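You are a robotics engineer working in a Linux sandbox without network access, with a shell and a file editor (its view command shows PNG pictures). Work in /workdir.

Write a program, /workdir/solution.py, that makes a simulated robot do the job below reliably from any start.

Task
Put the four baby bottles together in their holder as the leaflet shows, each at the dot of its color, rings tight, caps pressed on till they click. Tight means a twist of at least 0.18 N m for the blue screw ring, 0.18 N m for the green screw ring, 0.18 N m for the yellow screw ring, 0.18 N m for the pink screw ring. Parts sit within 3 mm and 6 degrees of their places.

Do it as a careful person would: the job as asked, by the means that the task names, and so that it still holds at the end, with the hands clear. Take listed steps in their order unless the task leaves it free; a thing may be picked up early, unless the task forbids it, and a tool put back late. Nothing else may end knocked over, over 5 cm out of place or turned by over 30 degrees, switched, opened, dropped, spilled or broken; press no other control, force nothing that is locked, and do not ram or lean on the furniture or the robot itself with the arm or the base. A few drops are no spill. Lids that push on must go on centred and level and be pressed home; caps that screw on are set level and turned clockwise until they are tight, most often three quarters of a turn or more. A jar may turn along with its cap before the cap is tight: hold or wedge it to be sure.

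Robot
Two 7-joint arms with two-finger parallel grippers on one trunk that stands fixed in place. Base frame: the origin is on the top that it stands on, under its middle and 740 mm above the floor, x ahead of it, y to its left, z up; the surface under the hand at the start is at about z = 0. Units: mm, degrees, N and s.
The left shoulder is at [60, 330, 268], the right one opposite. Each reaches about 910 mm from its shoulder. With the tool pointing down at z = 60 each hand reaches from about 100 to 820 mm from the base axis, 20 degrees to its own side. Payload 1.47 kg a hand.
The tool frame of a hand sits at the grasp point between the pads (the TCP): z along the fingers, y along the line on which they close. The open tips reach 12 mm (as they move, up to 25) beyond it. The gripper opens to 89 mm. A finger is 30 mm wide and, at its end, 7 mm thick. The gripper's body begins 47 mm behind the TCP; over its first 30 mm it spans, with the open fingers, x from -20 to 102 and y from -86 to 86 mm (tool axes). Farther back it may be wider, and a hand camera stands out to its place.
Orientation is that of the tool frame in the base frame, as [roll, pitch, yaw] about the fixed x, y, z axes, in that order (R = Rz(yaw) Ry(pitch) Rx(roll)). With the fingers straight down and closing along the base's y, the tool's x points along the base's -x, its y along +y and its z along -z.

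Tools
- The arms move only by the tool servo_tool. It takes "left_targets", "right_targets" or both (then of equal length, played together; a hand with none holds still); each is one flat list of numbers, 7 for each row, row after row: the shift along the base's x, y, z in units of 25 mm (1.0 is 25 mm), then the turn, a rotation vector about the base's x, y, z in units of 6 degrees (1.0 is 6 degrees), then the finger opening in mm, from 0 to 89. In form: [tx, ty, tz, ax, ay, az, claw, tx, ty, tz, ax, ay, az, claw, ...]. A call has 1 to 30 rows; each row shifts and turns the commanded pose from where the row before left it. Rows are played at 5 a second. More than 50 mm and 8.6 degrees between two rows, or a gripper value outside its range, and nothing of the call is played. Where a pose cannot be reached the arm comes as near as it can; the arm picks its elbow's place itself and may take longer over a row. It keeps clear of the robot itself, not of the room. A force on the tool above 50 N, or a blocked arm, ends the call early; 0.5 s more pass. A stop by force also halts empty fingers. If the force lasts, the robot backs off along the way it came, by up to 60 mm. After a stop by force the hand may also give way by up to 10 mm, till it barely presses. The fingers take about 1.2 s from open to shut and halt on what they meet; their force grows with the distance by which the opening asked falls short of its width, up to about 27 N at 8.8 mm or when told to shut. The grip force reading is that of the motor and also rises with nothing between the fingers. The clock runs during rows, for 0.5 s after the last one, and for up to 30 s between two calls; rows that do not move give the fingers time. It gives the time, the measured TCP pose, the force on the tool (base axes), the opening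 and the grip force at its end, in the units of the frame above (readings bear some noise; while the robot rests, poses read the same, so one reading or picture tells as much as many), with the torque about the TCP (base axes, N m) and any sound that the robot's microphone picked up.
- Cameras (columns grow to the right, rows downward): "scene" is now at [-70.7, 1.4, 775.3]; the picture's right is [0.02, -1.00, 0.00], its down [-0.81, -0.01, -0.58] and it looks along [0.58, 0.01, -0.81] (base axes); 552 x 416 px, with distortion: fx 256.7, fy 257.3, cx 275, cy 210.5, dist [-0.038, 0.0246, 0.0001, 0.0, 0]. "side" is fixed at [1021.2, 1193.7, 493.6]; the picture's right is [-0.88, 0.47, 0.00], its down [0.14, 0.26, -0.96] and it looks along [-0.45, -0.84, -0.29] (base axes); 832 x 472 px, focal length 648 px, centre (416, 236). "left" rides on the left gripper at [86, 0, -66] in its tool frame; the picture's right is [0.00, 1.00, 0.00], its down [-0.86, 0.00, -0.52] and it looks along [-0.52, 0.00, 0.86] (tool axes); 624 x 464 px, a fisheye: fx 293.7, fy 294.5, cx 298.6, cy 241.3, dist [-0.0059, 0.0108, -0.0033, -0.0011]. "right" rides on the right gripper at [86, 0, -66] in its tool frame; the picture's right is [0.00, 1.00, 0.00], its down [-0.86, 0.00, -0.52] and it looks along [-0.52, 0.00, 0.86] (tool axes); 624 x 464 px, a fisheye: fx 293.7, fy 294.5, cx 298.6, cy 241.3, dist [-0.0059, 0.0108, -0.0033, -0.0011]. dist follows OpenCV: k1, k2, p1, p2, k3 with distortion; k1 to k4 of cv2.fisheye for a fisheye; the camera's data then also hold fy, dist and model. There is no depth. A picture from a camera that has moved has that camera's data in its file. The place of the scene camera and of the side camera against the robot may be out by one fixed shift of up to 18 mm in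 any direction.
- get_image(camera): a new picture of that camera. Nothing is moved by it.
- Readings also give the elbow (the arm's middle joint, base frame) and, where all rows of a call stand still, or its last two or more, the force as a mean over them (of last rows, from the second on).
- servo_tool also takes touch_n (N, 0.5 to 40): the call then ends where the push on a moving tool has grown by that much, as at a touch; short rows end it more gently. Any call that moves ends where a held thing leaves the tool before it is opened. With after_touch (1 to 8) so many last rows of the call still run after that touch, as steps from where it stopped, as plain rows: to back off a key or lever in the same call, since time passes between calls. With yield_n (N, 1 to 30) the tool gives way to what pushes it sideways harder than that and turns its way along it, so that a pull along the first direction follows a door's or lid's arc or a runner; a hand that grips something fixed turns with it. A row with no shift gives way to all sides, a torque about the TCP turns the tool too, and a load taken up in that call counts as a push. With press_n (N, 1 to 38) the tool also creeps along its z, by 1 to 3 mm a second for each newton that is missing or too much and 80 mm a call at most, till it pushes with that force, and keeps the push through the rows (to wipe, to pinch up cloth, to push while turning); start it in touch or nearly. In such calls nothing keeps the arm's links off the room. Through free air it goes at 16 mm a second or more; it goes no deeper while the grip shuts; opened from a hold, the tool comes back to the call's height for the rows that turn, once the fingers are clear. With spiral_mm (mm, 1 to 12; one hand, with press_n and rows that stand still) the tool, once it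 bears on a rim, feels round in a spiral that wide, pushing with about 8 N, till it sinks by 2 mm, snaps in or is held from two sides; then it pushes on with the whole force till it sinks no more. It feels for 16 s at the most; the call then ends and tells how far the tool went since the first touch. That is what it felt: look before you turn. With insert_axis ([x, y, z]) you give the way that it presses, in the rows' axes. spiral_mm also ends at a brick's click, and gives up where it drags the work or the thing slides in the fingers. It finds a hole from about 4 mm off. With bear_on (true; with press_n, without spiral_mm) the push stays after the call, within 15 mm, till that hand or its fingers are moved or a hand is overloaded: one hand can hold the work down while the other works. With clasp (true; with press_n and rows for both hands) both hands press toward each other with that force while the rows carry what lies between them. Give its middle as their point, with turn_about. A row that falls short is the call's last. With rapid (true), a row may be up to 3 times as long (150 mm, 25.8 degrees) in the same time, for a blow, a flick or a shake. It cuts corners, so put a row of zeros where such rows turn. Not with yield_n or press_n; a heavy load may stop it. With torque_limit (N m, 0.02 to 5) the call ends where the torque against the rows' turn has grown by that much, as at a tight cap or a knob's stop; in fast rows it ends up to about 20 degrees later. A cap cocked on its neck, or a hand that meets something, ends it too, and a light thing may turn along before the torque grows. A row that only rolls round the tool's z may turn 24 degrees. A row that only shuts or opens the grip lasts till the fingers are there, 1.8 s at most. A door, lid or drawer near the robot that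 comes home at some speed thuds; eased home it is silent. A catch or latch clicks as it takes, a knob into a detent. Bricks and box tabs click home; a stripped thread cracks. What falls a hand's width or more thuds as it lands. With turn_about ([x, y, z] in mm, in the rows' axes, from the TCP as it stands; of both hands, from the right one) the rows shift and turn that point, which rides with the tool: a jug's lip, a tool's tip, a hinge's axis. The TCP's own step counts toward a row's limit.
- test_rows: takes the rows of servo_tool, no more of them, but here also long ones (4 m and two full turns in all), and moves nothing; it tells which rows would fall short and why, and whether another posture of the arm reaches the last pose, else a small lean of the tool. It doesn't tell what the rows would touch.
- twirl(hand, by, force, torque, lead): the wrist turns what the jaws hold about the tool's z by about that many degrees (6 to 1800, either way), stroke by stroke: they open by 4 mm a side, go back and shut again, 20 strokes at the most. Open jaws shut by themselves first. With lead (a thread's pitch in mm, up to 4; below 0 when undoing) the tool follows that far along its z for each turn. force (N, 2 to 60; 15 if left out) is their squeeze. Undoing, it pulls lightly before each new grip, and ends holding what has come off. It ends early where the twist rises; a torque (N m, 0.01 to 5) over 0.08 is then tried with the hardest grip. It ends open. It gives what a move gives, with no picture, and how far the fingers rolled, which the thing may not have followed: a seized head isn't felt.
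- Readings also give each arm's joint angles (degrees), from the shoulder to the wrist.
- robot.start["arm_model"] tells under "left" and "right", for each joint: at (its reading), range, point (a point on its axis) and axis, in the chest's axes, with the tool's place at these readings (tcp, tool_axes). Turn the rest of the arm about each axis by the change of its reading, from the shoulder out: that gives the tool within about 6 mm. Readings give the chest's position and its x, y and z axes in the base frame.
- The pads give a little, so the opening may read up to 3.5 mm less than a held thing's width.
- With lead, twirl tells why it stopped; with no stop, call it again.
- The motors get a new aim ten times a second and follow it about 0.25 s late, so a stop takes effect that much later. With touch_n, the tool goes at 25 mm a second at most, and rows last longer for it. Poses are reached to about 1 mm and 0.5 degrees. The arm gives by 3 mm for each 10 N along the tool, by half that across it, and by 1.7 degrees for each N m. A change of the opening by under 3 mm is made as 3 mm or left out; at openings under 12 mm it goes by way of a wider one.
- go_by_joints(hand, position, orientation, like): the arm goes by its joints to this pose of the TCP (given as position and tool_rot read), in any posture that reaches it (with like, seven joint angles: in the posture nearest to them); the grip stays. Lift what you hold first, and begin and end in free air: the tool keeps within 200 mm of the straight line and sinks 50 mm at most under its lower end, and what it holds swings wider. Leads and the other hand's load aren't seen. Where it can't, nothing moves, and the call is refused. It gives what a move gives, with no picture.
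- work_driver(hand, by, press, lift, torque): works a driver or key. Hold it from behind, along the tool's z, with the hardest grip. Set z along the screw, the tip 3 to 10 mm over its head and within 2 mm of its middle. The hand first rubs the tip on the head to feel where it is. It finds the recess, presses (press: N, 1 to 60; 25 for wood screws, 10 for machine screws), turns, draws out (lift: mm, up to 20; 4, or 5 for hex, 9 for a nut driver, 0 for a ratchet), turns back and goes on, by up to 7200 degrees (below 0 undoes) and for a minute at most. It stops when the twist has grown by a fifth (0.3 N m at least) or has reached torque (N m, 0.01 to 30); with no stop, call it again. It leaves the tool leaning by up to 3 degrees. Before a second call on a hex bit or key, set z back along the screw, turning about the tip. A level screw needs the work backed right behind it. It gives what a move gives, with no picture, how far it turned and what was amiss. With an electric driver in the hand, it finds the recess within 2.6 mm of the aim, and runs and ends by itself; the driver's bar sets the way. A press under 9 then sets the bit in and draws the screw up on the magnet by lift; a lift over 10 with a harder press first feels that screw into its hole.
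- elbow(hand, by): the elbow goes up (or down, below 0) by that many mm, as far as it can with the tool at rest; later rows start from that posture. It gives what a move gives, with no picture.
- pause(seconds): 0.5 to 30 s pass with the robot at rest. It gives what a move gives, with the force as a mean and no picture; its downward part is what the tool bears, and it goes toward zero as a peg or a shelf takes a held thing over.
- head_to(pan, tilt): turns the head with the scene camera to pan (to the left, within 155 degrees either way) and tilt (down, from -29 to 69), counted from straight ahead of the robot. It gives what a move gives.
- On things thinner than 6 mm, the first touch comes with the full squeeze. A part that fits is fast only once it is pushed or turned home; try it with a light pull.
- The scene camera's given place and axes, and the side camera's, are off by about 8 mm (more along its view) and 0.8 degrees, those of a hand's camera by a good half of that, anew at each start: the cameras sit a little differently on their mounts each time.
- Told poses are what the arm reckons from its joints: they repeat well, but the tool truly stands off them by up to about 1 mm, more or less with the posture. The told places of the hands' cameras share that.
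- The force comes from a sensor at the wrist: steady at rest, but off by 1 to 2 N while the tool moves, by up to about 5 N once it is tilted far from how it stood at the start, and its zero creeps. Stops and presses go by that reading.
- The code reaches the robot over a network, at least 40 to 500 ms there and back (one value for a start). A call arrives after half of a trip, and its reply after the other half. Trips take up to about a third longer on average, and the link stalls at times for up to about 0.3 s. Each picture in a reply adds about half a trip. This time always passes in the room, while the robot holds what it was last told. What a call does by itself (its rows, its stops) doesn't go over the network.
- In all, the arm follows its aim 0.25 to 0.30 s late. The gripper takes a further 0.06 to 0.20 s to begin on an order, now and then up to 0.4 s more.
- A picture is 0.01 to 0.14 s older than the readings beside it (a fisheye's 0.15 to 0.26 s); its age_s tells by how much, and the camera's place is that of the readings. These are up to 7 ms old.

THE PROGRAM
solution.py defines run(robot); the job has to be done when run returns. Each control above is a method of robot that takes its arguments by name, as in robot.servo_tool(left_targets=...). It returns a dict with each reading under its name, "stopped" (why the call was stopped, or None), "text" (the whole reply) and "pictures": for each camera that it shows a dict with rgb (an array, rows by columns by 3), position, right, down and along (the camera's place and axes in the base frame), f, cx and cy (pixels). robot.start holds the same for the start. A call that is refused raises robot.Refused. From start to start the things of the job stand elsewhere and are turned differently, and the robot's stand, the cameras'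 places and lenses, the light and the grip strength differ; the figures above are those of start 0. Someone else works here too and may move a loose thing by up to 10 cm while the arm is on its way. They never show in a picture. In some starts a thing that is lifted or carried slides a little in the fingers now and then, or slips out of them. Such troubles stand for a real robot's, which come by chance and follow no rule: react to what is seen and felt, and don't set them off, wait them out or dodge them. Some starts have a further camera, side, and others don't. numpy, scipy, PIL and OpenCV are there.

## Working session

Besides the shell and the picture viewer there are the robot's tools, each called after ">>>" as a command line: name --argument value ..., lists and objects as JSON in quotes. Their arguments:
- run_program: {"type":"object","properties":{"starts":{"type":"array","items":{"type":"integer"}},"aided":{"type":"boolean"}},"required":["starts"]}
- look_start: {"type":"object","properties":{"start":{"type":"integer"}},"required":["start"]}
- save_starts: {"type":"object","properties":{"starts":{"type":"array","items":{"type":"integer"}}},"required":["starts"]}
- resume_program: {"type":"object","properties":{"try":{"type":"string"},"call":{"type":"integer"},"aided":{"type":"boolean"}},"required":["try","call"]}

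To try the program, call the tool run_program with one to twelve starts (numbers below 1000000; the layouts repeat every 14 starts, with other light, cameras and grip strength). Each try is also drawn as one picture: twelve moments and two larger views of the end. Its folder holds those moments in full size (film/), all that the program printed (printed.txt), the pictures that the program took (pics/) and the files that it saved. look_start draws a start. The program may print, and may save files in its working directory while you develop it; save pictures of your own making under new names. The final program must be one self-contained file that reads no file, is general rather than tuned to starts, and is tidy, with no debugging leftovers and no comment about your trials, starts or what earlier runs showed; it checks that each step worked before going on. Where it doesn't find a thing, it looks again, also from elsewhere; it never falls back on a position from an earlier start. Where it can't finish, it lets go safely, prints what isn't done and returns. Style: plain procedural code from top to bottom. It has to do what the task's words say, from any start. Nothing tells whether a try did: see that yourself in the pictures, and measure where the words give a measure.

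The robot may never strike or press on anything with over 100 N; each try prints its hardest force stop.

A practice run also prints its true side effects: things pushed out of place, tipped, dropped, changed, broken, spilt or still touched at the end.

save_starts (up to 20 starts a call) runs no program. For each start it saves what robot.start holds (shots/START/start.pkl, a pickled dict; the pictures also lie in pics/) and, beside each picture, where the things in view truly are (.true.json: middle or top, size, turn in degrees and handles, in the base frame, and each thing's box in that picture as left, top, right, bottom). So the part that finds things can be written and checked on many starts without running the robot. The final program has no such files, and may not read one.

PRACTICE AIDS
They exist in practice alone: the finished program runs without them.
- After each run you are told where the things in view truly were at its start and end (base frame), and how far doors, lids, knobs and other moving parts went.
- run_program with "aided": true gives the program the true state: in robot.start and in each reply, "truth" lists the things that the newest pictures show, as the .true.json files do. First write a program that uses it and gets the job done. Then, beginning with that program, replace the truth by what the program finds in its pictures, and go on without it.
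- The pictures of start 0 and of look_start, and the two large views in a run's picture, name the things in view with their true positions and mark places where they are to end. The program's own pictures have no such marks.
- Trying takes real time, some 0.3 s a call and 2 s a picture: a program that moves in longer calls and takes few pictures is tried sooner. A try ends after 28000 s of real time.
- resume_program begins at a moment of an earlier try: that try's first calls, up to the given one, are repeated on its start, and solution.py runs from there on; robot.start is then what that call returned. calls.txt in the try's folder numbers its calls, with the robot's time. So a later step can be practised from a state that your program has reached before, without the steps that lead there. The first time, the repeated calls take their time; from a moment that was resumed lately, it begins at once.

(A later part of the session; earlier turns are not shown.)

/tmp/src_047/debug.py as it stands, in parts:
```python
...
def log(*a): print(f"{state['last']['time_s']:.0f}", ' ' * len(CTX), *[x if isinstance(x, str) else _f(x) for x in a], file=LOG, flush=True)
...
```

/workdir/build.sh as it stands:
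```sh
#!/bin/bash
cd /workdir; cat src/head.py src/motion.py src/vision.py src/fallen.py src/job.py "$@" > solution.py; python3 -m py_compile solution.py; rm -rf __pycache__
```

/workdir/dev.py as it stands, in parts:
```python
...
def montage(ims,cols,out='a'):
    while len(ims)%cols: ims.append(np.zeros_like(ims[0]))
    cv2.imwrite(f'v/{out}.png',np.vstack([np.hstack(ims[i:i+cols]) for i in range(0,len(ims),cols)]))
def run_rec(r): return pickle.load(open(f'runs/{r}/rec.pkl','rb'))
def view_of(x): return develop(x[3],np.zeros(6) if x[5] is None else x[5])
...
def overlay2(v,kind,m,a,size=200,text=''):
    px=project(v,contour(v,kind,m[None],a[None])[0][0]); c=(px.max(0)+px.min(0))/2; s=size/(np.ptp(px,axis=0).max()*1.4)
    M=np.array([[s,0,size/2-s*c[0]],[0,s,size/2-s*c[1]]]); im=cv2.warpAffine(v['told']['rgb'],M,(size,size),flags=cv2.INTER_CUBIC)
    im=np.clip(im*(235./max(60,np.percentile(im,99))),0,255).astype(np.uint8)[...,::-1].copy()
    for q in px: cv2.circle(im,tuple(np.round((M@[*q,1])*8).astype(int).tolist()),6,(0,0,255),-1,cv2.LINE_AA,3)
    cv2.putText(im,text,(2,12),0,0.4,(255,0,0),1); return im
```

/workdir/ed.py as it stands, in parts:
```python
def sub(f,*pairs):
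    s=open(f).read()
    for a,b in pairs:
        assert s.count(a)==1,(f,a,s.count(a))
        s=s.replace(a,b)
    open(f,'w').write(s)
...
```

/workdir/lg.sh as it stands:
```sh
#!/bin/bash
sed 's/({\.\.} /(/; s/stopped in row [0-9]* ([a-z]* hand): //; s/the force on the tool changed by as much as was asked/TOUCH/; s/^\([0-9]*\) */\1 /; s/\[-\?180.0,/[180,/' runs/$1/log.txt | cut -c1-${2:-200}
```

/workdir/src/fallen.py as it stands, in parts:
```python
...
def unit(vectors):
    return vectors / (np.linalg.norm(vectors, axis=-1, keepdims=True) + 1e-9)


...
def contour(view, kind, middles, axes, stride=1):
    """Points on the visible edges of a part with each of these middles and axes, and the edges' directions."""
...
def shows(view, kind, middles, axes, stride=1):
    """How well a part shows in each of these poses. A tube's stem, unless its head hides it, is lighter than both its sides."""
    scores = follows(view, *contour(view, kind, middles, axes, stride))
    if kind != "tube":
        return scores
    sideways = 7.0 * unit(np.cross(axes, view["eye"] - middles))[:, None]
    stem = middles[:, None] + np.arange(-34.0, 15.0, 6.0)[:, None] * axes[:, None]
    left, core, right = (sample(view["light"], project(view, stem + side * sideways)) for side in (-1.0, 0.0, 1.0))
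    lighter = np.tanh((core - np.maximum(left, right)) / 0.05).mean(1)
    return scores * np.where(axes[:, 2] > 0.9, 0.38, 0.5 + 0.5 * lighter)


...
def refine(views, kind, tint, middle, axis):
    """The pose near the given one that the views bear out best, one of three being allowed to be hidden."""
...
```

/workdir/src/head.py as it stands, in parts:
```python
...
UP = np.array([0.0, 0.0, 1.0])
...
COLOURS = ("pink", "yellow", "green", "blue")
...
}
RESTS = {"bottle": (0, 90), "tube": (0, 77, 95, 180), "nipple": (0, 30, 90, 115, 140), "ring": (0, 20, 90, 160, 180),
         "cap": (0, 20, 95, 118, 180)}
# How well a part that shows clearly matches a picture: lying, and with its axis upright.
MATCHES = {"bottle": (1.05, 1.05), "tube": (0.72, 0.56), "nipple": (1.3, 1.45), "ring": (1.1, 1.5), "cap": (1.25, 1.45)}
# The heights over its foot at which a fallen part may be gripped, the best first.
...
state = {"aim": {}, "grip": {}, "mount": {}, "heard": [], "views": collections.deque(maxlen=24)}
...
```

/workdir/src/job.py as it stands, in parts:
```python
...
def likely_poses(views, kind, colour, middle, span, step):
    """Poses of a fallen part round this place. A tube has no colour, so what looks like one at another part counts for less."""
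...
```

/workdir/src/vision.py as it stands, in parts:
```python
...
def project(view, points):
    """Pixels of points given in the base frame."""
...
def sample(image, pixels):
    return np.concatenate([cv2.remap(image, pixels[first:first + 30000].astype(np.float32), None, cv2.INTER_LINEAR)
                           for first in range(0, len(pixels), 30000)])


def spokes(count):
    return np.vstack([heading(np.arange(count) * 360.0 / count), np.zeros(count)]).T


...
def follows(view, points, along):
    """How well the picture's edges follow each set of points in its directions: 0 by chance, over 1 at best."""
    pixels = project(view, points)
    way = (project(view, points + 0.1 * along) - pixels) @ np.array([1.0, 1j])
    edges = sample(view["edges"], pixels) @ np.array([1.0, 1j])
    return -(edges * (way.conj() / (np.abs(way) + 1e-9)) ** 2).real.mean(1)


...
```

```bash
cd /workdir && ./lg.sh 048_start307 150 | awk '$1>=325 && $1<=392' | grep -v "TRUE" | head -24; ./lg.sh 048_start307 150 | awk '$1>=535 && $1<=556' | head; ./py - <<'E'
from dev import *
rec=run_rec('048_start307')
print([ (i,x[0][-1],x[4][0].round()) for i,x in enumerate(rec) if x[0] and x[0][-1]=='inspect'][:24:3])
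E
```

```text
330 look 7 left [448.3,14.1,240.1] q [38.0,6.0,1.0,108.0,-0.0,66.0,87.0]
333 look 8 left [447.5,14.6,240.0] q [32.0,5.0,7.0,109.0,-1.0,66.0,-32.0]
336 look 9 left [447.3,15.9,279.8] q [34.0,4.0,6.0,104.0,-0.0,72.0,28.0]
340 look 10 left [448.0,16.0,150.3] q [38.0,10.0,1.0,117.0,-0.0,52.0,27.0]
340 >mount (tube pink)
340 >recover (tube pink 0.00)
349 .roll [461.6,-65.3,199.7] [180,0.2,-31.4] F [-0.1,-0.2,-0.2] Mz 0.01 g 87.60 0.10  
349 look 11 right [461.6,-65.3,199.7] q [26.0,4.0,8.0,117.0,-0.0,59.0,65.0]
351 .roll [461.1,-65.5,199.5] [180,0.1,33.6] F [-0.3,-0.2,-0.2] Mz 0.00 g 87.60 0.00  
351 look 12 right [461.1,-65.5,199.5] q [24.0,4.0,10.0,117.0,-1.0,59.0,0.0]
352 .roll [461.1,-65.4,199.6] [-179.9,0.0,98.6] F [0.1,-0.3,-0.3] Mz 0.01 g 87.60 0.10  
352 look 13 right [461.1,-65.4,199.6] q [21.0,4.0,12.0,117.0,-1.0,59.0,-64.0]
352 SF 3 tube 0.36 [429.8,-98.0,19.1] t86 0.35 [421.0,-147.8,22.6] t95 true () cpu8
352 SF 1 tube 0.72 [420.6,-251.7,30.1] t111 0.62 [435.4,142.2,28.6] t94 true () cpu8
387 .roll [401.4,-256.0,199.6] [-179.9,-0.2,-52.8] F [0.0,0.1,-0.2] Mz 0.00 g 87.60 0.10  
387 look 14 right [401.4,-256.0,199.6] q [12.0,-22.0,0.0,143.0,0.0,58.0,65.0]
388 .roll [401.5,-256.3,199.8] [-179.9,-0.2,12.4] F [-0.2,-0.1,-0.3] Mz 0.00 g 87.60 0.10  
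388 look 15 right [401.5,-256.3,199.8] q [21.0,-22.0,-9.0,143.0,-4.0,58.0,3.0]
390 .roll [401.7,-255.8,200.0] [180,-0.1,77.4] F [-0.2,0.0,-0.4] Mz 0.00 g 87.60 0.00  
390 look 16 right [401.7,-255.8,200.0] q [33.0,-23.0,-20.0,143.0,-9.0,59.0,-58.0]
390 SF 3 tube 0.37 [460.3,-263.8,14.2] t74 0.35 [499.6,-252.8,17.1] t86 true () cpu9
551 .roll [440.2,57.5,200.5] [179.8,-0.1,-100.4] F [0.0,-0.1,-0.1] Mz 0.00 g 88.70 0.10  
551 look 29 left [440.2,57.5,200.5] q [34.0,1.0,2.0,120.0,0.0,59.0,-65.0]
553 .roll [440.2,57.6,200.3] [179.8,-0.1,-35.4] F [0.0,-0.2,0.1] Mz 0.00 g 88.70 0.10  
553 look 30 left [440.2,57.6,200.3] q [33.0,1.0,2.0,120.0,0.0,58.0,0.0]
555 .roll [440.2,57.7,200.2] [179.8,0.0,29.6] F [-0.3,0.1,-0.2] Mz 0.00 g 88.70 0.00  
555 look 31 left [440.2,57.7,200.2] q [33.0,1.0,2.0,120.0,0.0,58.0,65.0]
555 SF 3 tube 0.49 [463.8,-39.1,42.0] t179 0.37 [415.4,-0.3,55.4] t85 true (([465.0,-48.0,40.0] 168)) cpu9
[(11, 'inspect', array([462., -65., 200.])), (14, 'inspect', array([ 401., -256.,  200.])), (17, 'inspect', array([418., 151., 200.])), (20, 'inspect', array([ 269., -206.,  200.])), (23, 'inspect', array([ 680., -168.,  260.])), (26, 'inspect', array([310., -80., 200.])), (29, 'inspect', array([440.,  58., 200.])), (32, 'inspect', array([ 382., -220.,  200.]))]
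```

```bash
cd /workdir && cat > /tmp/rv3.py <<'E'
from dev import *
ims=[]
for run,ids in (('048_start307',(11,12,13)),('048_start307',(29,30,31)),('047_start307',(43,44,45))):
    rec=run_rec(run); vs=[view_of(rec[i]) for i in ids]
    best=None
    for ax in spokes(12):
        r=refine(vs,'tube','white',np.array([465.,-48,40]),unit(ax*0.21-UP))
        if best is None or r[0]>best[0]: best=r
    s,m,a=best
    print(run,round(s,2),m,a,[ (round(float(follows(v,*contour(v,'tube',m[None],a[None]))[0]),2), round(float(shows(v,'tube',m[None],a[None])[0]),2)) for v in vs])
    skin=m+(73-39)*a+13*spokes(12)[:,:2]@np.linalg.svd([a])[2][1:]
    print('  white',[sample(v['tints']['white'],project(v,skin[None])).mean() for v in vs],'core',[sample(v['tints']['white'],project(v,(m+2*spokes(6))[None])).mean() for v in vs],'busy',[sample(cv2.blur(np.linalg.norm(v['edges'],axis=-1),(15,15)),project(v,(m+13*spokes(6))[None])).mean().round(2) for v in vs])
    ims+=[overlay2(v,'tube',m,a,260) for v in vs]
montage(ims,3)
E
./py /tmp/rv3.py
```

```text
048_start307 0.66 [464.36 -51.27  45.  ] [-0.19  0.11 -0.98] [(0.65, 0.62), (0.56, 0.24), (0.32, 0.15)]
  white [np.float64(1.0), np.float64(1.0), np.float64(1.0)] core [np.float64(1.0), np.float64(1.0), np.float64(1.0)] busy [np.float32(0.62), np.float32(0.57), np.float32(0.54)]
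048_start307 0.54 [465.68 -49.86  42.  ] [-0.2   0.12 -0.97] [(0.55, 0.28), (0.87, 0.38), (0.97, 0.22)]
  white [np.float64(1.0), np.float64(1.0), np.float64(1.0)] core [np.float64(1.0), np.float64(1.0), np.float64(1.0)] busy [np.float32(0.66), np.float32(0.69), np.float32(0.63)]
047_start307 0.78 [463.33 -50.54  39.  ] [-0.2   0.08 -0.98] [(0.79, 0.77), (0.6, 0.26), (0.33, 0.16)]
  white [np.float64(1.0), np.float64(1.0), np.float64(1.0)] core [np.float64(1.0), np.float64(1.0), np.float64(1.0)] busy [np.float32(0.59), np.float32(0.58), np.float32(0.59)]
```

View /workdir/v/a.png

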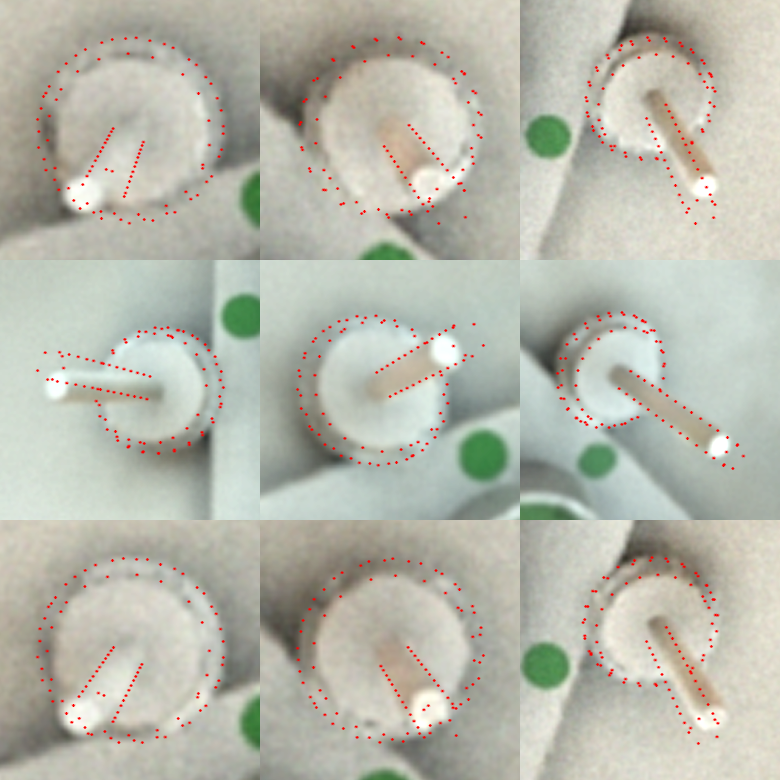

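```bash
cd /workdir && python3 - <<'E'
from ed import *
sub('src/fallen.py',
('''    """How well a part shows in each of these poses. A tube's stem, unless its head hides it, is lighter than both its sides."""''',
'''    """How well a part shows in each of these poses. A tube's stem, or its tip if that points up, is lighter than both its sides."""'''),
('''    stem = middles[:, None] + np.arange(-34.0, 15.0, 6.0)[:, None] * axes[:, None]
''','''    stem = middles[:, None] + np.where(axes[:, 2:] < -0.9, -38.0, np.arange(-34.0, 15.0, 6.0))[..., None] * axes[:, None]
'''))
sub('src/head.py',('"tube": (0, 77, 95, 180)','"tube": (0, 77, 95, 165, 180)'))
E
grep "look" runs/047_start308/log.txt | awk '$1>=266 && $1<=274' | cut -c1-60; grep -h "SF 3 tube" -B1 runs/042_start307/log.txt | grep -A1 look | head -4 | cut -c1-150
cat > /tmp/rv2.py <<'E'
from dev import *
import time,re,sys
def before(run,n=0):
    last=0;out=[]
    for l in open(f'runs/{run}/log.txt'):
        w=l.split()
        if len(w)>2 and w[1]=='look': last=int(w[2])
        if ' SF 3 tube' in l: out.append(last)
    return run,(out[n]-2,out[n]-1,out[n])
sets=[before('048_start307'),before('048_start307',6),before('047_start307'),before('047_start308'),before('042_start307'),before('047_start305',2),before('047_start305',5),before('047_start299',2),before('047_start300'),before('047_start302',1)]
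for run,ids in sets[int(sys.argv[1])::2]:
    rec=run_rec(run); vs=[view_of(rec[i]) for i in ids]; x=rec[ids[0]]
    state.update(wells=x[6],order=COLOURS,next=dict.fromkeys(COLOURS,'nipple')); state['middle']=state['wells'].mean(0)
    tr=[(t['centre'],t.get('tilt')) for i in ids for t in rec[i][9] or [] if 'tube' in t['name'] and t['centre'][2]<50][:1]
    t=time.process_time(); h=likely_poses(vs,'tube','pink',x[4][0]+[20,0,0],130.,2.5)
    print(run,tr,*[f'| {s:.2f} {m.round()} t{np.degrees(np.arccos(a[2])):.0f}' for s,m,a in h[:3]],f'cpu {time.process_time()-t:.0f}',flush=True)
E
./py /tmp/rv2.py 0 > /tmp/o0 & ./py /tmp/rv2.py 1 > /tmp/o1; wait; cat /tmp/o0 /tmp/o1
```

```text
269     look 34 right [533.2,-328.5,200.0] q [5.0,2.0,-4.0,1
271     look 35 right [533.2,-328.3,199.8] q [3.0,2.0,-3.0,1
273     look 36 right [533.2,-329.0,199.8] q [2.0,2.0,-2.0,1
455     look 62 right [497.3,-167.6,199.6] q [26.0,1.0,-6.0,120.0,0.0,59.0,-65.0]
455     SF 3 tube 0.40 [536.3,-220.4,16.5] t82 0.36 [443.3,-103.2,25.8] t101 true () cpu3
--
474     look 66 left [509.9,369.4,199.9] q [-3.0,-2.0,-2.0,124.0,0.0,58.0,71.0]
048_start307 [([465.0, -48.0, 40.0], 168)] | 1.27 [464. -49.  42.] t168 | 0.72 [457. -59.  47.] t162 | 0.70 [469. -51.  41.] t160 cpu 26
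047_start307 [([465.0, -48.0, 40.0], 168)] | 1.25 [463. -49.  38.] t167 | 0.70 [458. -60.  48.] t163 | 0.47 [474. -45.  49.] t154 cpu 23
042_start307 [] | 1.08 [526. -40.  39.] t175 | 0.62 [529. -55.  43.] t164 | 0.47 [534. -47.  39.] t157 cpu 22
047_start305 [([415.0, -177.0, 17.0], 85)] | 0.34 [552. 288.  42.] t166 | 0.33 [548. 371.  46.] t169 | 0.28 [549. 213.  46.] t174 cpu 27
047_start300 [([455.0, -240.0, 12.0], 77)] | 1.28 [ 455. -240.   13.] t77 | 0.90 [ 455. -241.   18.] t87 | 0.83 [ 455. -239.   20.] t91 cpu 25
048_start307 [([465.0, -48.0, 40.0], 168)] | 1.69 [465. -48.  40.] t168 | 1.67 [465. -48.  41.] t168 | 0.64 [458. -34.  40.] t168 cpu 27
047_start308 [([493.0, -314.0, 49.0], 180)] | 2.07 [ 494. -314.   49.] t179 | 0.93 [ 507. -321.   48.] t154 | 0.81 [ 487. -321.   48.] t164 cpu 25
047_start305 [([415.0, -177.0, 17.0], 85)] | 1.12 [ 416. -178.   18.] t83 | 1.12 [ 416. -178.   18.] t84 | 1.11 [ 416. -178.   17.] t84 cpu 20
047_start299 [([295.0, -677.0, 17.0], 85)] | 0.51 [ 236. -433.   46.] t166 | 0.49 [ 248. -419.   48.] t162 | 0.48 [ 445. -578.   19.] t89 cpu 22
047_start302 [([492.0, -73.0, 17.0], 85)] | 1.24 [491. -76.  18.] t87 | 1.22 [491. -76.  18.] t88 | 0.89 [500. -76.  19.] t87 cpu 24
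```

```bash
cd /workdir && python3 - <<'E'
from ed import *
sub('src/head.py',('"tube": (0.72, 0.56)','"tube": (0.72, 0.62)'))
sub('src/fallen.py',('np.where(axes[:, 2] > 0.9, 0.38,','np.where(axes[:, 2] > 0.9, 0.42,'))
E
./build.sh; cp solution.py /tmp/final_a.py; rm -rf /tmp/src_a; cp -r src /tmp/src_a; grep -n "open(\|pickle\|truth\|print(" solution.py; grep -n -i "trial\|run 0\|start [0-9]\|debug\|layout" solution.py; sed -n '/^def sightings/,/^def forget/p;/^def standing_parts/,/^def girth/p' solution.py
```

```text
1405:                    print(f"{colour} bottle: {wrong}")
1424:            print(f"stopped: {trouble}")
1427:            print(f"not done: the {colour} bottle, from its {kind} on")
def sightings(kind, colour):
    """Yield places where the part may stand: clear ones from the latest views, then from new views, doubtful ones last.

    An arm changes its posture only for a clear one."""
    tint = tint_of(kind, colour)
    for least, anew in ((1.0, False), (0.75, False), (0.75, True), (0.5, False)):
        for view in survey() if anew else list(state["views"])[::-1]:
            if (kind, tint) not in view["hits"]:
                view["hits"][kind, tint] = search(view, kind, tint)
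            hits = [(min(score, 0.85) + score / 10 - apart(place, well(colour)) / 2000.0, place)
                    for score, place in view["hits"][kind, tint]
                    if score > least and loose(place) and (score > 0.75 or not any(cramped(hand, place) for hand in HANDS))]
            for _, place in sorted(hits, key=lambda hit: -hit[0]):
                if all(other != kind or apart(place, gone) > 30.0 for other, gone in view["gone"]):
                    yield place


def forget(kind, place):
def standing_parts(views, middle, least):
    """Kind and foot of the parts that show upright round this place."""
    return [(kind, place) for view, (kind, tint) in itertools.product(views, sorted({(k, tint_of(k, c)) for k in PARTS for c in COLOURS}))
            for score, place in search(view, kind, tint, middle, 160.0) if score > least and loose(place)]


def likely_poses(views, kind, colour, middle, span, step):
    """Poses of a fallen part round this place. A tube has no colour, so what looks like one at another part counts for less."""
    poses = []
    for score, place, axis in search_fallen(views, kind, tint_of(kind, colour), landing_spots(kind, middle, span, step))[:6]:
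        gaps = [apart(foot, place) for other, foot in standing_parts(views, place, 1.2) if other != kind] if kind == "tube" else []
        poses.append((score * np.interp(min(gaps, default=np.inf), (0.0, 60.0), (0.3, 1.0)), place, axis))
    return sorted(poses, key=lambda item: -item[0])


def inspect(kind, colour, place):
    """Look at a place from three sides; returns the likeliest poses of the part there as (score, middle, axis, views).

    A tube may also have slid back into its stand. A doubtful pose is given up after three grips in vain."""
    hand, views = min(HANDS, key=lambda h: (cramped(OTHER[h], place), abs(apart(SHOULDER[h], place) - 450.0))), []
    park(OTHER[hand])
    state["grip"][hand] = OPEN
    outward, holder = bearing(place - SHOULDER[hand]), state["wells"].mean(0)[:2]
    offset = place[:2] - 20.0 * heading(outward) - holder
    z = SAFE_Z if abs(offset @ heading(state["facing"])) < 140.0 else 260.0
    above = within(hand, at(holder + unit(offset) * min(np.linalg.norm(offset), 400.0), z), 340.0, 660.0)
    travel(hand, above, outward - 65.0, z)
    for yaw in (-65.0, 0.0, 65.0):
        roll(hand, outward + yaw)
        views.append(look(hand))
        spot_holder(views[-1])
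    state["views"].extend(views)
    hits = likely_poses(views, kind, colour, place, 110.0, 2.5)
    if kind == "tube" and state["taken at"] is not None:
        hits += [(score, foot + PARTS[kind]["height"] / 2 * UP, UP) for score, foot in search(views[1], kind, "white", state["taken at"], 6.0)]
    return [(score, middle, axis, views) for score, middle, axis in hits
            if score > CERTAIN or sum(apart(middle, position) < 60.0 for position, _ in state["tried"]) < 3]


def fallen_sightings(kind, colour):
    """Yield places where the part may lie: where it left the hand, those farther off in the views of there, then in new views."""
    if state["left at"] is not None:
        yield state["left at"]
    for view in itertools.chain(list(state["views"])[-3:], survey()):
        yield from (place for score, place, _ in likely_poses([view], kind, colour, view["eye"], 280.0, 3.5)[:3] if score > 0.62)


def find_fallen(kind, colour):
    """The middle and the axis of the part, however it rests, and the views that show it."""
    best, seen = (LIKELY,), []
    for place in fallen_sightings(kind, colour):
        if all(apart(place, other) > 40.0 for other in seen):
            seen.append(place)
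            try:
                best = max([best, *inspect(kind, colour, place)], key=lambda item: item[0])
            except Trouble:
                withdraw()
        if best[0] > (LIKELY if place is state["left at"] and not state["tried"] else CERTAIN):
            break
    if len(best) == 1:
        raise Trouble(f"the {kind} was not found")
    return best[1:]


def obstacles(views, middle):
    """Upright cylinders (x, y, radius, top) that fill the holder and what else stands round a fallen part."""
    found = [(*place[:2], radius, top) for place, stack in zip(state["wells"], stack_tops())
             for radius, top in ((55.0, PLATE_Z), (33.0, WELL_Z), (27.5, stack))]
    return np.array(found + [(*foot[:2], width(kind) / 2, foot[2] + PARTS[kind]["height"])
                             for kind, foot in standing_parts(views, middle, 0.8) if apart(foot, middle) > 35.0])


def girth(kind):
```

>>> run_program --starts '[309,310,311,312,313,314,315,316,317,318]'

```text
start 309: the program ran to its end; ended at 1268 s after 662 calls; force stops 1, the hardest at 50 N; side effects: none; picture: runs/049_start309/film.png
truly, at the start (base frame, mm): bottle holder middle [417.0, -18.0, 16.0], turned 91.0 degrees; blue baby bottle middle [472.0, -303.0, 60.0], turned 90.0 degrees; vent tube middle [564.0, -411.0, 52.0], turned 90.0 degrees; rubber nipple middle [546.0, 226.0, 28.0], turned 90.0 degrees; green baby bottle middle [388.0, -351.0, 60.0], turned 90.0 degrees; vent tube middle [564.0, -355.0, 52.0], turned 90.0 degrees; rubber nipple middle [546.0, 310.0, 28.0], turned 90.0 degrees; yellow baby bottle middle [387.0, -259.0, 60.0], turned 90.0 degrees; vent tube middle [564.0, -299.0, 52.0], turned 90.0 degrees; rubber nipple middle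 [546.0, 394.0, 28.0], turned 90.0 degrees; pink baby bottle middle [472.0, -395.0, 60.0], turned 90.0 degrees; vent tube middle [563.0, -243.0, 52.0], turned 90.0 degrees; rubber nipple middle [546.0, 478.0, 28.0], turned 90.0 degrees; blue screw ring middle [462.0, 394.0, 19.0], turned 90.0 degrees; blue bottle cap middle [376.0, 310.0, 33.0], turned 90.0 degrees; green screw ring middle [462.0, 226.0, 19.0], turned 90.0 degrees
truly, at the end (base frame, mm): bottle holder middle [417.0, -18.0, 16.0], turned 91.0 degrees; blue baby bottle middle [414.0, -146.0, 60.0], turned 83.0 degrees; vent tube middle [410.0, 24.0, 79.0], turned 88.0 degrees; rubber nipple middle [415.0, -146.0, 131.0], turned 84.0 degrees; green baby bottle middle [412.0, -61.0, 60.0], turned 86.0 degrees; vent tube middle [414.0, -146.0, 79.0], turned 84.0 degrees; rubber nipple middle [407.0, 110.0, 131.0], turned 85.0 degrees; yellow baby bottle middle [410.0, 25.0, 60.0], turned 86.0 degrees; vent tube middle [407.0, 110.0, 79.0], turned 86.0 degrees; rubber nipple middle [412.0, -61.0, 131.0], turned 87.0 degrees; pink baby bottle middle [407.0, 110.0, 60.0], turned 86.0 degrees; vent tube middle [412.0, -61.0, 79.0], turned 87.0 degrees; rubber nipple middle [411.0, 25.0, 131.0], turned 89.0 degrees; blue screw ring middle [414.0, -146.0, 109.0], turned 80.0 degrees; blue bottle cap middle [414.0, -146.0, 135.0], turned 91.0 degrees; green screw ring middle [412.0, -61.0, 109.0], turned 77.0 degrees

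start 310: the program ran to its end; ended at 1597 s after 913 calls; force stops 0; side effects: baby nipple pink on the floor; picture: runs/049_start310/film.png
truly, at the start (base frame, mm): bottle holder middle [404.0, -15.0, 16.0], turned 83.0 degrees; blue baby bottle middle [457.0, -307.0, 60.0], turned 91.0 degrees; vent tube middle [551.0, -413.0, 52.0], turned 91.0 degrees; rubber nipple middle [546.0, 226.0, 28.0], turned 90.0 degrees; green baby bottle middle [374.0, -357.0, 60.0], turned 91.0 degrees; vent tube middle [550.0, -357.0, 52.0], turned 91.0 degrees; rubber nipple middle [546.0, 310.0, 28.0], turned 90.0 degrees; yellow baby bottle middle [372.0, -265.0, 60.0], turned 91.0 degrees; vent tube middle [549.0, -301.0, 52.0], turned 91.0 degrees; rubber nipple middle [546.0, 394.0, 28.0], turned 90.0 degrees; pink baby bottle middle [459.0, -399.0, 60.0], turned 91.0 degrees; vent tube middle [547.0, -246.0, 52.0], turned 91.0 degrees; rubber nipple middle [546.0, 478.0, 28.0], turned 90.0 degrees; blue screw ring middle [462.0, 394.0, 19.0], turned 90.0 degrees; blue bottle cap middle [376.0, 310.0, 33.0], turned 90.0 degrees; green screw ring middle [462.0, 226.0, 19.0], turned 90.0 degrees
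truly, at the end (base frame, mm): bottle holder middle [404.0, -12.0, 16.0], turned 83.0 degrees; blue baby bottle middle [382.0, -137.0, 60.0], turned 79.0 degrees; vent tube middle [402.0, 31.0, 79.0], turned -14.0 degrees; rubber nipple middle [382.0, -137.0, 131.0], turned 75.0 degrees; green baby bottle middle [393.0, -53.0, 60.0], turned 84.0 degrees; vent tube middle [382.0, -137.0, 79.0], turned 78.0 degrees; rubber nipple middle [411.0, 116.0, 131.0], turned 72.0 degrees; yellow baby bottle middle [402.0, 31.0, 60.0], turned 83.0 degrees; vent tube middle [412.0, 116.0, 79.0], turned 82.0 degrees; rubber nipple middle [393.0, -52.0, 131.0], turned 84.0 degrees; pink baby bottle middle [412.0, 116.0, 60.0], turned 80.0 degrees; vent tube middle [392.0, -53.0, 79.0], turned 84.0 degrees; rubber nipple middle [1730.0, 111.0, -729.0], turned 147.0 degrees; blue screw ring middle [382.0, -137.0, 109.0], turned 72.0 degrees; blue bottle cap middle [382.0, -137.0, 135.0], turned 82.0 degrees; green screw ring middle [393.0, -53.0, 109.0], turned 65.0 degrees
yellow bottle: the place for the ring does not show
not done: the yellow bottle, from its ring on

start 311: the program ran to its end; ended at 1368 s after 721 calls; force stops 0; side effects: none; picture: runs/049_start311/film.png
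truly, at the start (base frame, mm): bottle holder middle [456.0, -1.0, 16.0], turned 89.0 degrees; blue baby bottle middle [463.0, -282.0, 60.0], turned 89.0 degrees; vent tube middle [554.0, -391.0, 52.0], turned 89.0 degrees; rubber nipple middle [546.0, 226.0, 28.0], turned 90.0 degrees; green baby bottle middle [378.0, -329.0, 60.0], turned 89.0 degrees; vent tube middle [554.0, -335.0, 52.0], turned 89.0 degrees; rubber nipple middle [546.0, 310.0, 28.0], turned 90.0 degrees; yellow baby bottle middle [379.0, -237.0, 60.0], turned 89.0 degrees; vent tube middle [555.0, -279.0, 52.0], turned 89.0 degrees; rubber nipple middle [546.0, 394.0, 28.0], turned 90.0 degrees; pink baby bottle middle [462.0, -374.0, 60.0], turned 89.0 degrees; vent tube middle [555.0, -223.0, 52.0], turned 89.0 degrees; rubber nipple middle [546.0, 478.0, 28.0], turned 90.0 degrees; blue screw ring middle [462.0, 394.0, 19.0], turned 90.0 degrees; blue bottle cap middle [376.0, 310.0, 33.0], turned 90.0 degrees; green screw ring middle [462.0, 226.0, 19.0], turned 90.0 degrees
truly, at the end (base frame, mm): bottle holder middle [457.0, -4.0, 16.0], turned 88.0 degrees; blue baby bottle middle [447.0, -131.0, 60.0], turned 84.0 degrees; vent tube middle [447.0, -131.0, 79.0], turned 82.0 degrees; rubber nipple middle [447.0, -131.0, 131.0], turned 85.0 degrees; green baby bottle middle [449.0, -46.0, 60.0], turned 90.0 degrees; vent tube middle [454.0, 123.0, 79.0], turned 78.0 degrees; rubber nipple middle [454.0, 124.0, 131.0], turned 88.0 degrees; yellow baby bottle middle [452.0, 39.0, 60.0], turned 89.0 degrees; vent tube middle [449.0, -46.0, 79.0], turned -13.0 degrees; rubber nipple middle [449.0, -47.0, 131.0], turned 102.0 degrees; pink baby bottle middle [454.0, 123.0, 60.0],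 turned 47.0 degrees; vent tube middle [451.0, 39.0, 79.0], turned 90.0 degrees; rubber nipple middle [451.0, 39.0, 131.0], turned 83.0 degrees; blue screw ring middle [447.0, -131.0, 109.0], turned 77.0 degrees; blue bottle cap middle [447.0, -131.0, 135.0], turned 88.0 degrees; green screw ring middle [449.0, -46.0, 109.0], turned 48.0 degrees

start 312: the program ran to its end; ended at 1325 s after 693 calls; force stops 1, the hardest at 50 N; side effects: none; picture: runs/049_start312/film.png
truly, at the start (base frame, mm): bottle holder middle [434.0, -130.0, 16.0], turned 89.0 degrees; blue baby bottle middle [460.0, -400.0, 60.0], turned 91.0 degrees; vent tube middle [553.0, -507.0, 52.0], turned 91.0 degrees; rubber nipple middle [546.0, 126.0, 28.0], turned 90.0 degrees; green baby bottle middle [377.0, -449.0, 60.0], turned 91.0 degrees; vent tube middle [553.0, -451.0, 52.0], turned 91.0 degrees; rubber nipple middle [546.0, 210.0, 28.0], turned 90.0 degrees; yellow baby bottle middle [376.0, -357.0, 60.0], turned 91.0 degrees; vent tube middle [552.0, -395.0, 52.0], turned 91.0 degrees; rubber nipple middle [546.0, 294.0, 28.0], turned 90.0 degrees; pink baby bottle middle [461.0, -492.0, 60.0], turned 91.0 degrees; vent tube middle [551.0, -339.0, 52.0], turned 91.0 degrees; rubber nipple middle [546.0, 378.0, 28.0], turned 90.0 degrees; blue screw ring middle [462.0, 294.0, 19.0], turned 90.0 degrees; blue bottle cap middle [376.0, 210.0, 33.0], turned 90.0 degrees; green screw ring middle [462.0, 126.0, 19.0], turned 90.0 degrees
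truly, at the end (base frame, mm): bottle holder middle [435.0, -130.0, 16.0], turned 89.0 degrees; blue baby bottle middle [427.0, -257.0, 60.0], turned 83.0 degrees; vent tube middle [428.0, -88.0, 79.0], turned 86.0 degrees; rubber nipple middle [427.0, -173.0, 131.0], turned 84.0 degrees; green baby bottle middle [427.0, -173.0, 60.0], turned 86.0 degrees; vent tube middle [427.0, -173.0, 79.0], turned 86.0 degrees; rubber nipple middle [430.0, -3.0, 131.0], turned 84.0 degrees; yellow baby bottle middle [428.0, -88.0, 60.0], turned 87.0 degrees; vent tube middle [427.0, -257.0, 79.0], turned 83.0 degrees; rubber nipple middle [427.0, -258.0, 131.0], turned 79.0 degrees; pink baby bottle middle [430.0, -3.0, 60.0], turned 85.0 degrees; vent tube middle [430.0, -3.0, 79.0], turned 84.0 degrees; rubber nipple middle [427.0, -88.0, 131.0], turned 81.0 degrees; blue screw ring middle [427.0, -257.0, 109.0], turned 76.0 degrees; blue bottle cap middle [427.0, -257.0, 135.0], turned 89.0 degrees; green screw ring middle [427.0, -173.0, 109.0], turned 67.0 degrees

start 313: the program ran to its end; ended at 2098 s after 1253 calls; force stops 5, the hardest at 59 N; side effects: none; picture: runs/049_start313/film.png
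truly, at the start (base frame, mm): bottle holder middle [198.0, -252.0, 16.0], turned 90.0 degrees; blue baby bottle middle [223.0, -549.0, 60.0], turned 86.0 degrees; vent tube middle [308.0, -663.0, 52.0], turned 86.0 degrees; rubber nipple middle [296.0, -24.0, 28.0], turned 90.0 degrees; green baby bottle middle [136.0, -591.0, 60.0], turned 86.0 degrees; vent tube middle [311.0, -607.0, 52.0], turned 86.0 degrees; rubber nipple middle [296.0, 60.0, 28.0], turned 90.0 degrees; yellow baby bottle middle [142.0, -499.0, 60.0], turned 86.0 degrees; vent tube middle [315.0, -551.0, 52.0], turned 86.0 degrees; rubber nipple middle [296.0, 144.0, 28.0], turned 90.0 degrees; pink baby bottle middle [217.0, -640.0, 60.0], turned 86.0 degrees; vent tube middle [319.0, -495.0, 52.0], turned 86.0 degrees; rubber nipple middle [296.0, 228.0, 28.0], turned 90.0 degrees; blue screw ring middle [212.0, 144.0, 19.0], turned 90.0 degrees; blue bottle cap middle [126.0, 60.0, 33.0], turned 90.0 degrees; green screw ring middle [212.0, -24.0, 19.0], turned 90.0 degrees
truly, at the end (base frame, mm): bottle holder middle [199.0, -251.0, 16.0], turned 89.0 degrees; blue baby bottle middle [192.0, -379.0, 60.0], turned -23.0 degrees; vent tube middle [194.0, -208.0, 79.0], turned 75.0 degrees; rubber nipple middle [192.0, -380.0, 131.0], turned -28.0 degrees; green baby bottle middle [193.0, -293.0, 60.0], turned 72.0 degrees; vent tube middle [193.0, -293.0, 79.0], turned 71.0 degrees; rubber nipple middle [194.0, -123.0, 131.0], turned 86.0 degrees; yellow baby bottle middle [194.0, -208.0, 60.0], turned 164.0 degrees; vent tube middle [192.0, -379.0, 79.0], turned -32.0 degrees; rubber nipple middle [192.0, -293.0, 131.0], turned 79.0 degrees; pink baby bottle middle [194.0, -123.0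, 60.0], turned 81.0 degrees; vent tube middle [194.0, -123.0, 79.0], turned 81.0 degrees; rubber nipple middle [194.0, -208.0, 131.0], turned 84.0 degrees; blue screw ring middle [192.0, -380.0, 109.0], turned -23.0 degrees; blue bottle cap middle [192.0, -380.0, 135.0], turned 44.0 degrees; green screw ring middle [193.0, -293.0, 109.0], turned 38.0 degrees

start 314: the program ran to its end; ended at 1285 s after 707 calls; force stops 1, the hardest at 50 N; side effects: none; picture: runs/049_start314/film.png
truly, at the start (base frame, mm): bottle holder middle [381.0, -104.0, 16.0], turned 96.0 degrees; blue baby bottle middle [458.0, -418.0, 60.0], turned 99.0 degrees; vent tube middle [566.0, -509.0, 52.0], turned 99.0 degrees; rubber nipple middle [546.0, 126.0, 28.0], turned 90.0 degrees; green baby bottle middle [383.0, -479.0, 60.0], turned 99.0 degrees; vent tube middle [557.0, -454.0, 52.0], turned 99.0 degrees; rubber nipple middle [546.0, 210.0, 28.0], turned 90.0 degrees; yellow baby bottle middle [368.0, -388.0, 60.0], turned 99.0 degrees; vent tube middle [548.0, -399.0, 52.0], turned 99.0 degrees; rubber nipple middle [546.0, 294.0, 28.0], turned 90.0 degrees; pink baby bottle middle [473.0, -508.0, 60.0], turned 99.0 degrees; vent tube middle [539.0, -344.0, 52.0], turned 99.0 degrees; rubber nipple middle [546.0, 378.0, 28.0], turned 90.0 degrees; blue screw ring middle [462.0, 294.0, 19.0], turned 90.0 degrees; blue bottle cap middle [376.0, 210.0, 33.0], turned 90.0 degrees; green screw ring middle [462.0, 126.0, 19.0], turned 90.0 degrees
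truly, at the end (base frame, mm): bottle holder middle [382.0, -103.0, 16.0], turned 96.0 degrees; blue baby bottle middle [387.0, -230.0, 60.0], turned 98.0 degrees; vent tube middle [371.0, -62.0, 79.0], turned -76.0 degrees; rubber nipple middle [387.0, -230.0, 131.0], turned 87.0 degrees; green baby bottle middle [378.0, -146.0, 60.0], turned 95.0 degrees; vent tube middle [387.0, -230.0, 79.0], turned 97.0 degrees; rubber nipple middle [363.0, 23.0, 131.0], turned 92.0 degrees; yellow baby bottle middle [371.0, -62.0, 60.0], turned 102.0 degrees; vent tube middle [363.0, 23.0, 79.0], turned 101.0 degrees; rubber nipple middle [377.0, -146.0, 131.0], turned 83.0 degrees; pink baby bottle middle [363.0, 23.0, 60.0], turned 98.0 degrees; vent tube middle [378.0, -146.0, 79.0], turned 98.0 degrees; rubber nipple middle [371.0, -62.0, 131.0], turned 84.0 degrees; blue screw ring middle [387.0, -230.0, 109.0], turned 83.0 degrees; blue bottle cap middle [387.0, -230.0, 135.0], turned 96.0 degrees; green screw ring middle [378.0, -146.0, 109.0], turned 83.0 degrees

start 315: the program ran to its end; ended at 1180 s after 665 calls; force stops 0; side effects: none; picture: runs/049_start315/film.png
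truly, at the start (base frame, mm): bottle holder middle [411.0, -1.0, 16.0], turned 96.0 degrees; blue baby bottle middle [456.0, -306.0, 60.0], turned 90.0 degrees; vent tube middle [549.0, -413.0, 52.0], turned 90.0 degrees; rubber nipple middle [546.0, 226.0, 28.0], turned 90.0 degrees; green baby bottle middle [373.0, -355.0, 60.0], turned 90.0 degrees; vent tube middle [549.0, -357.0, 52.0], turned 90.0 degrees; rubber nipple middle [546.0, 310.0, 28.0], turned 90.0 degrees; yellow baby bottle middle [372.0, -263.0, 60.0], turned 90.0 degrees; vent tube middle [548.0, -301.0, 52.0], turned 90.0 degrees; rubber nipple middle [546.0, 394.0, 28.0], turned 90.0 degrees; pink baby bottle middle [457.0, -398.0, 60.0], turned 90.0 degrees; vent tube middle [548.0, -245.0, 52.0], turned 90.0 degrees; rubber nipple middle [546.0, 478.0, 28.0], turned 90.0 degrees; blue screw ring middle [462.0, 394.0, 19.0], turned 90.0 degrees; blue bottle cap middle [376.0, 310.0, 33.0], turned 90.0 degrees; green screw ring middle [462.0, 226.0, 19.0], turned 90.0 degrees
truly, at the end (base frame, mm): bottle holder middle [413.0, -1.0, 16.0], turned 96.0 degrees; blue baby bottle middle [420.0, -129.0, 60.0], turned 90.0 degrees; vent tube middle [403.0, 40.0, 79.0], turned 91.0 degrees; rubber nipple middle [403.0, 41.0, 131.0], turned 87.0 degrees; green baby bottle middle [411.0, -44.0, 60.0], turned 92.0 degrees; vent tube middle [420.0, -129.0, 79.0], turned 90.0 degrees; rubber nipple middle [420.0, -129.0, 131.0], turned 92.0 degrees; yellow baby bottle middle [403.0, 41.0, 60.0], turned 91.0 degrees; vent tube middle [394.0, 125.0, 79.0], turned 91.0 degrees; rubber nipple middle [394.0, 125.0, 131.0], turned 89.0 degrees; pink baby bottle middle [394.0, 125.0, 60.0], turned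 90.0 degrees; vent tube middle [411.0, -44.0, 79.0], turned 92.0 degrees; rubber nipple middle [412.0, -44.0, 131.0], turned 95.0 degrees; blue screw ring middle [420.0, -129.0, 109.0], turned 84.0 degrees; blue bottle cap middle [420.0, -129.0, 135.0], turned 95.0 degrees; green screw ring middle [411.0, -44.0, 109.0], turned 85.0 degrees

start 316: the program ran to its end; ended at 1368 s after 690 calls; force stops 1, the hardest at 51 N; side effects: none; picture: runs/049_start316/film.png
truly, at the start (base frame, mm): bottle holder middle [438.0, -16.0, 16.0], turned 78.0 degrees; blue baby bottle middle [450.0, -299.0, 60.0], turned 93.0 degrees; vent tube middle [549.0, -401.0, 52.0], turned 93.0 degrees; rubber nipple middle [546.0, 226.0, 28.0], turned 90.0 degrees; green baby bottle middle [369.0, -352.0, 60.0], turned 93.0 degrees; vent tube middle [545.0, -346.0, 52.0], turned 93.0 degrees; rubber nipple middle [546.0, 310.0, 28.0], turned 90.0 degrees; yellow baby bottle middle [364.0, -260.0, 60.0], turned 93.0 degrees; vent tube middle [542.0, -290.0, 52.0], turned 93.0 degrees; rubber nipple middle [546.0, 394.0, 28.0], turned 90.0 degrees; pink baby bottle middle [456.0, -391.0, 60.0], turned 93.0 degrees; vent tube middle [538.0, -234.0, 52.0], turned 93.0 degrees; rubber nipple middle [546.0, 478.0, 28.0], turned 90.0 degrees; blue screw ring middle [462.0, 394.0, 19.0], turned 90.0 degrees; blue bottle cap middle [376.0, 310.0, 33.0], turned 90.0 degrees; green screw ring middle [462.0, 226.0, 19.0], turned 90.0 degrees
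truly, at the end (base frame, mm): bottle holder middle [439.0, -16.0, 16.0], turned 78.0 degrees; blue baby bottle middle [406.0, -139.0, 60.0], turned 75.0 degrees; vent tube middle [442.0, 27.0, 79.0], turned 78.0 degrees; rubber nipple middle [460.0, 110.0, 131.0], turned 64.0 degrees; green baby bottle middle [424.0, -57.0, 60.0], turned 73.0 degrees; vent tube middle [424.0, -57.0, 79.0], turned 74.0 degrees; rubber nipple middle [406.0, -139.0, 131.0], turned 73.0 degrees; yellow baby bottle middle [442.0, 27.0, 60.0], turned 79.0 degrees; vent tube middle [406.0, -139.0, 79.0], turned 75.0 degrees; rubber nipple middle [424.0, -57.0, 131.0], turned 70.0 degrees; pink baby bottle middle [460.0, 109.0, 60.0], turned 77.0 degrees; vent tube middle [460.0, 109.0, 79.0], turned 84.0 degrees; rubber nipple middle [442.0, 27.0, 131.0], turned 73.0 degrees; blue screw ring middle [406.0, -139.0, 109.0], turned 64.0 degrees; blue bottle cap middle [406.0, -139.0, 135.0], turned 78.0 degrees; green screw ring middle [424.0, -57.0, 109.0], turned 33.0 degrees

start 317: the program ran to its end; ended at 1300 s after 767 calls; force stops 10, the hardest at 58 N; side effects: none; picture: runs/049_start317/film.png
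truly, at the start (base frame, mm): bottle holder middle [384.0, -108.0, 16.0], turned 91.0 degrees; blue baby bottle middle [473.0, -388.0, 60.0], turned 89.0 degrees; vent tube middle [563.0, -497.0, 52.0], turned 89.0 degrees; rubber nipple middle [546.0, 126.0, 28.0], turned 90.0 degrees; green baby bottle middle [388.0, -434.0, 60.0], turned 89.0 degrees; vent tube middle [564.0, -441.0, 52.0], turned 89.0 degrees; rubber nipple middle [546.0, 210.0, 28.0], turned 90.0 degrees; yellow baby bottle middle [390.0, -342.0, 60.0], turned 89.0 degrees; vent tube middle [565.0, -385.0, 52.0], turned 89.0 degrees; rubber nipple middle [546.0, 294.0, 28.0], turned 90.0 degrees; pink baby bottle middle [472.0, -480.0, 60.0], turned 89.0 degrees; vent tube middle [566.0, -329.0, 52.0], turned 89.0 degrees; rubber nipple middle [546.0, 378.0, 28.0], turned 90.0 degrees; blue screw ring middle [462.0, 294.0, 19.0], turned 90.0 degrees; blue bottle cap middle [376.0, 210.0, 33.0], turned 90.0 degrees; green screw ring middle [462.0, 126.0, 19.0], turned 90.0 degrees
truly, at the end (base frame, mm): bottle holder middle [384.0, -107.0, 16.0], turned 90.0 degrees; blue baby bottle middle [378.0, -235.0, 60.0], turned 72.0 degrees; vent tube middle [377.0, -65.0, 79.0], turned 84.0 degrees; rubber nipple middle [378.0, -150.0, 131.0], turned 89.0 degrees; green baby bottle middle [377.0, -150.0, 60.0], turned 88.0 degrees; vent tube middle [377.0, -150.0, 79.0], turned 88.0 degrees; rubber nipple middle [377.0, 20.0, 131.0], turned 86.0 degrees; yellow baby bottle middle [377.0, -65.0, 60.0], turned 85.0 degrees; vent tube middle [378.0, -235.0, 79.0], turned 72.0 degrees; rubber nipple middle [378.0, -235.0, 131.0], turned 75.0 degrees; pink baby bottle middle [377.0, 20.0, 60.0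], turned 84.0 degrees; vent tube middle [377.0, 20.0, 79.0], turned 83.0 degrees; rubber nipple middle [376.0, -65.0, 131.0], turned 86.0 degrees; blue screw ring middle [378.0, -235.0, 109.0], turned 66.0 degrees; blue bottle cap middle [378.0, -235.0, 135.0], turned 91.0 degrees; green screw ring middle [377.0, -150.0, 109.0], turned 82.0 degrees

start 318: the program ran to its end; ended at 1380 s after 667 calls; force stops 0; side effects: none; picture: runs/049_start318/film.png
truly, at the start (base frame, mm): bottle holder middle [430.0, -5.0, 16.0], turned 90.0 degrees; blue baby bottle middle [452.0, -305.0, 60.0], turned 89.0 degrees; vent tube middle [543.0, -414.0, 52.0], turned 89.0 degrees; rubber nipple middle [546.0, 226.0, 28.0], turned 90.0 degrees; green baby bottle middle [368.0, -353.0, 60.0], turned 89.0 degrees; vent tube middle [543.0, -358.0, 52.0], turned 89.0 degrees; rubber nipple middle [546.0, 310.0, 28.0], turned 90.0 degrees; yellow baby bottle middle [368.0, -261.0, 60.0], turned 89.0 degrees; vent tube middle [544.0, -302.0, 52.0], turned 89.0 degrees; rubber nipple middle [546.0, 394.0, 28.0], turned 90.0 degrees; pink baby bottle middle [451.0, -397.0, 60.0], turned 89.0 degrees; vent tube middle [545.0, -246.0, 52.0], turned 89.0 degrees; rubber nipple middle [546.0, 478.0, 28.0], turned 90.0 degrees; blue screw ring middle [462.0, 394.0, 19.0], turned 90.0 degrees; blue bottle cap middle [376.0, 310.0, 33.0], turned 90.0 degrees; green screw ring middle [462.0, 226.0, 19.0], turned 90.0 degrees
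truly, at the end (base frame, mm): bottle holder middle [432.0, -6.0, 16.0], turned 90.0 degrees; blue baby bottle middle [426.0, -133.0, 60.0], turned 82.0 degrees; vent tube middle [425.0, 37.0, 79.0], turned 86.0 degrees; rubber nipple middle [426.0, -133.0, 131.0], turned 79.0 degrees; green baby bottle middle [426.0, -48.0, 60.0], turned 84.0 degrees; vent tube middle [426.0, -48.0, 79.0], turned 82.0 degrees; rubber nipple middle [426.0, 122.0, 131.0], turned 86.0 degrees; yellow baby bottle middle [425.0, 37.0, 60.0], turned 86.0 degrees; vent tube middle [426.0, -133.0, 79.0], turned 82.0 degrees; rubber nipple middle [426.0, -48.0, 131.0], turned 88.0 degrees; pink baby bottle middle [425.0, 122.0, 60.0], turned 83.0 degrees; vent tube middle [425.0, 122.0, 79.0], turned 84.0 degrees; rubber nipple middle [425.0, 37.0, 131.0], turned 90.0 degrees; blue screw ring middle [426.0, -133.0, 109.0], turned 76.0 degrees; blue bottle cap middle [426.0, -133.0, 135.0], turned 90.0 degrees; green screw ring middle [426.0, -48.0, 109.0], turned 57.0 degrees
```

```bash
cd /workdir; cmp solution.py runs/049_start309/solution.py && echo same; python3 - <<'E'
import cv2,numpy as np
for n,ss in (('a',(309,310,311,312)),('b',(313,314,315,316)),('c',(317,318))):
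    ims=[]
    for s in ss:
        im=cv2.imread(f'runs/049_start{s}/film.png'); im=im[600:].copy(); cv2.putText(im,str(s),(2,30),0,0.8,(0,0,255),2); ims.append(im)
    cv2.imwrite(f'v/{n}.png',np.vstack(ims))
E
ls runs/049_start309/pics | tail -4; ls runs/049_start309; for s in 309 310 311 312 313 314 315 316 317 318; do echo $s $(ls runs/049_start$s/pics/*.png | wc -l) $(cat runs/049_start$s/printed.txt); done; head -3 runs/049_start317/calls.txt
```

```text
same
705_left.json
705_left.png
713_left.json
713_left.png
calls.txt
film
film.png
pics
printed.txt
solution.py
309 95
310 164 yellow bottle: the place for the ring does not show not done: the yellow bottle, from its ring on
311 110
312 99
313 116
314 101
315 95
316 99
317 103
318 95
1 1.4 s elbow
2 4.9 s go_by_joints
3 8.6 s go_by_joints
```

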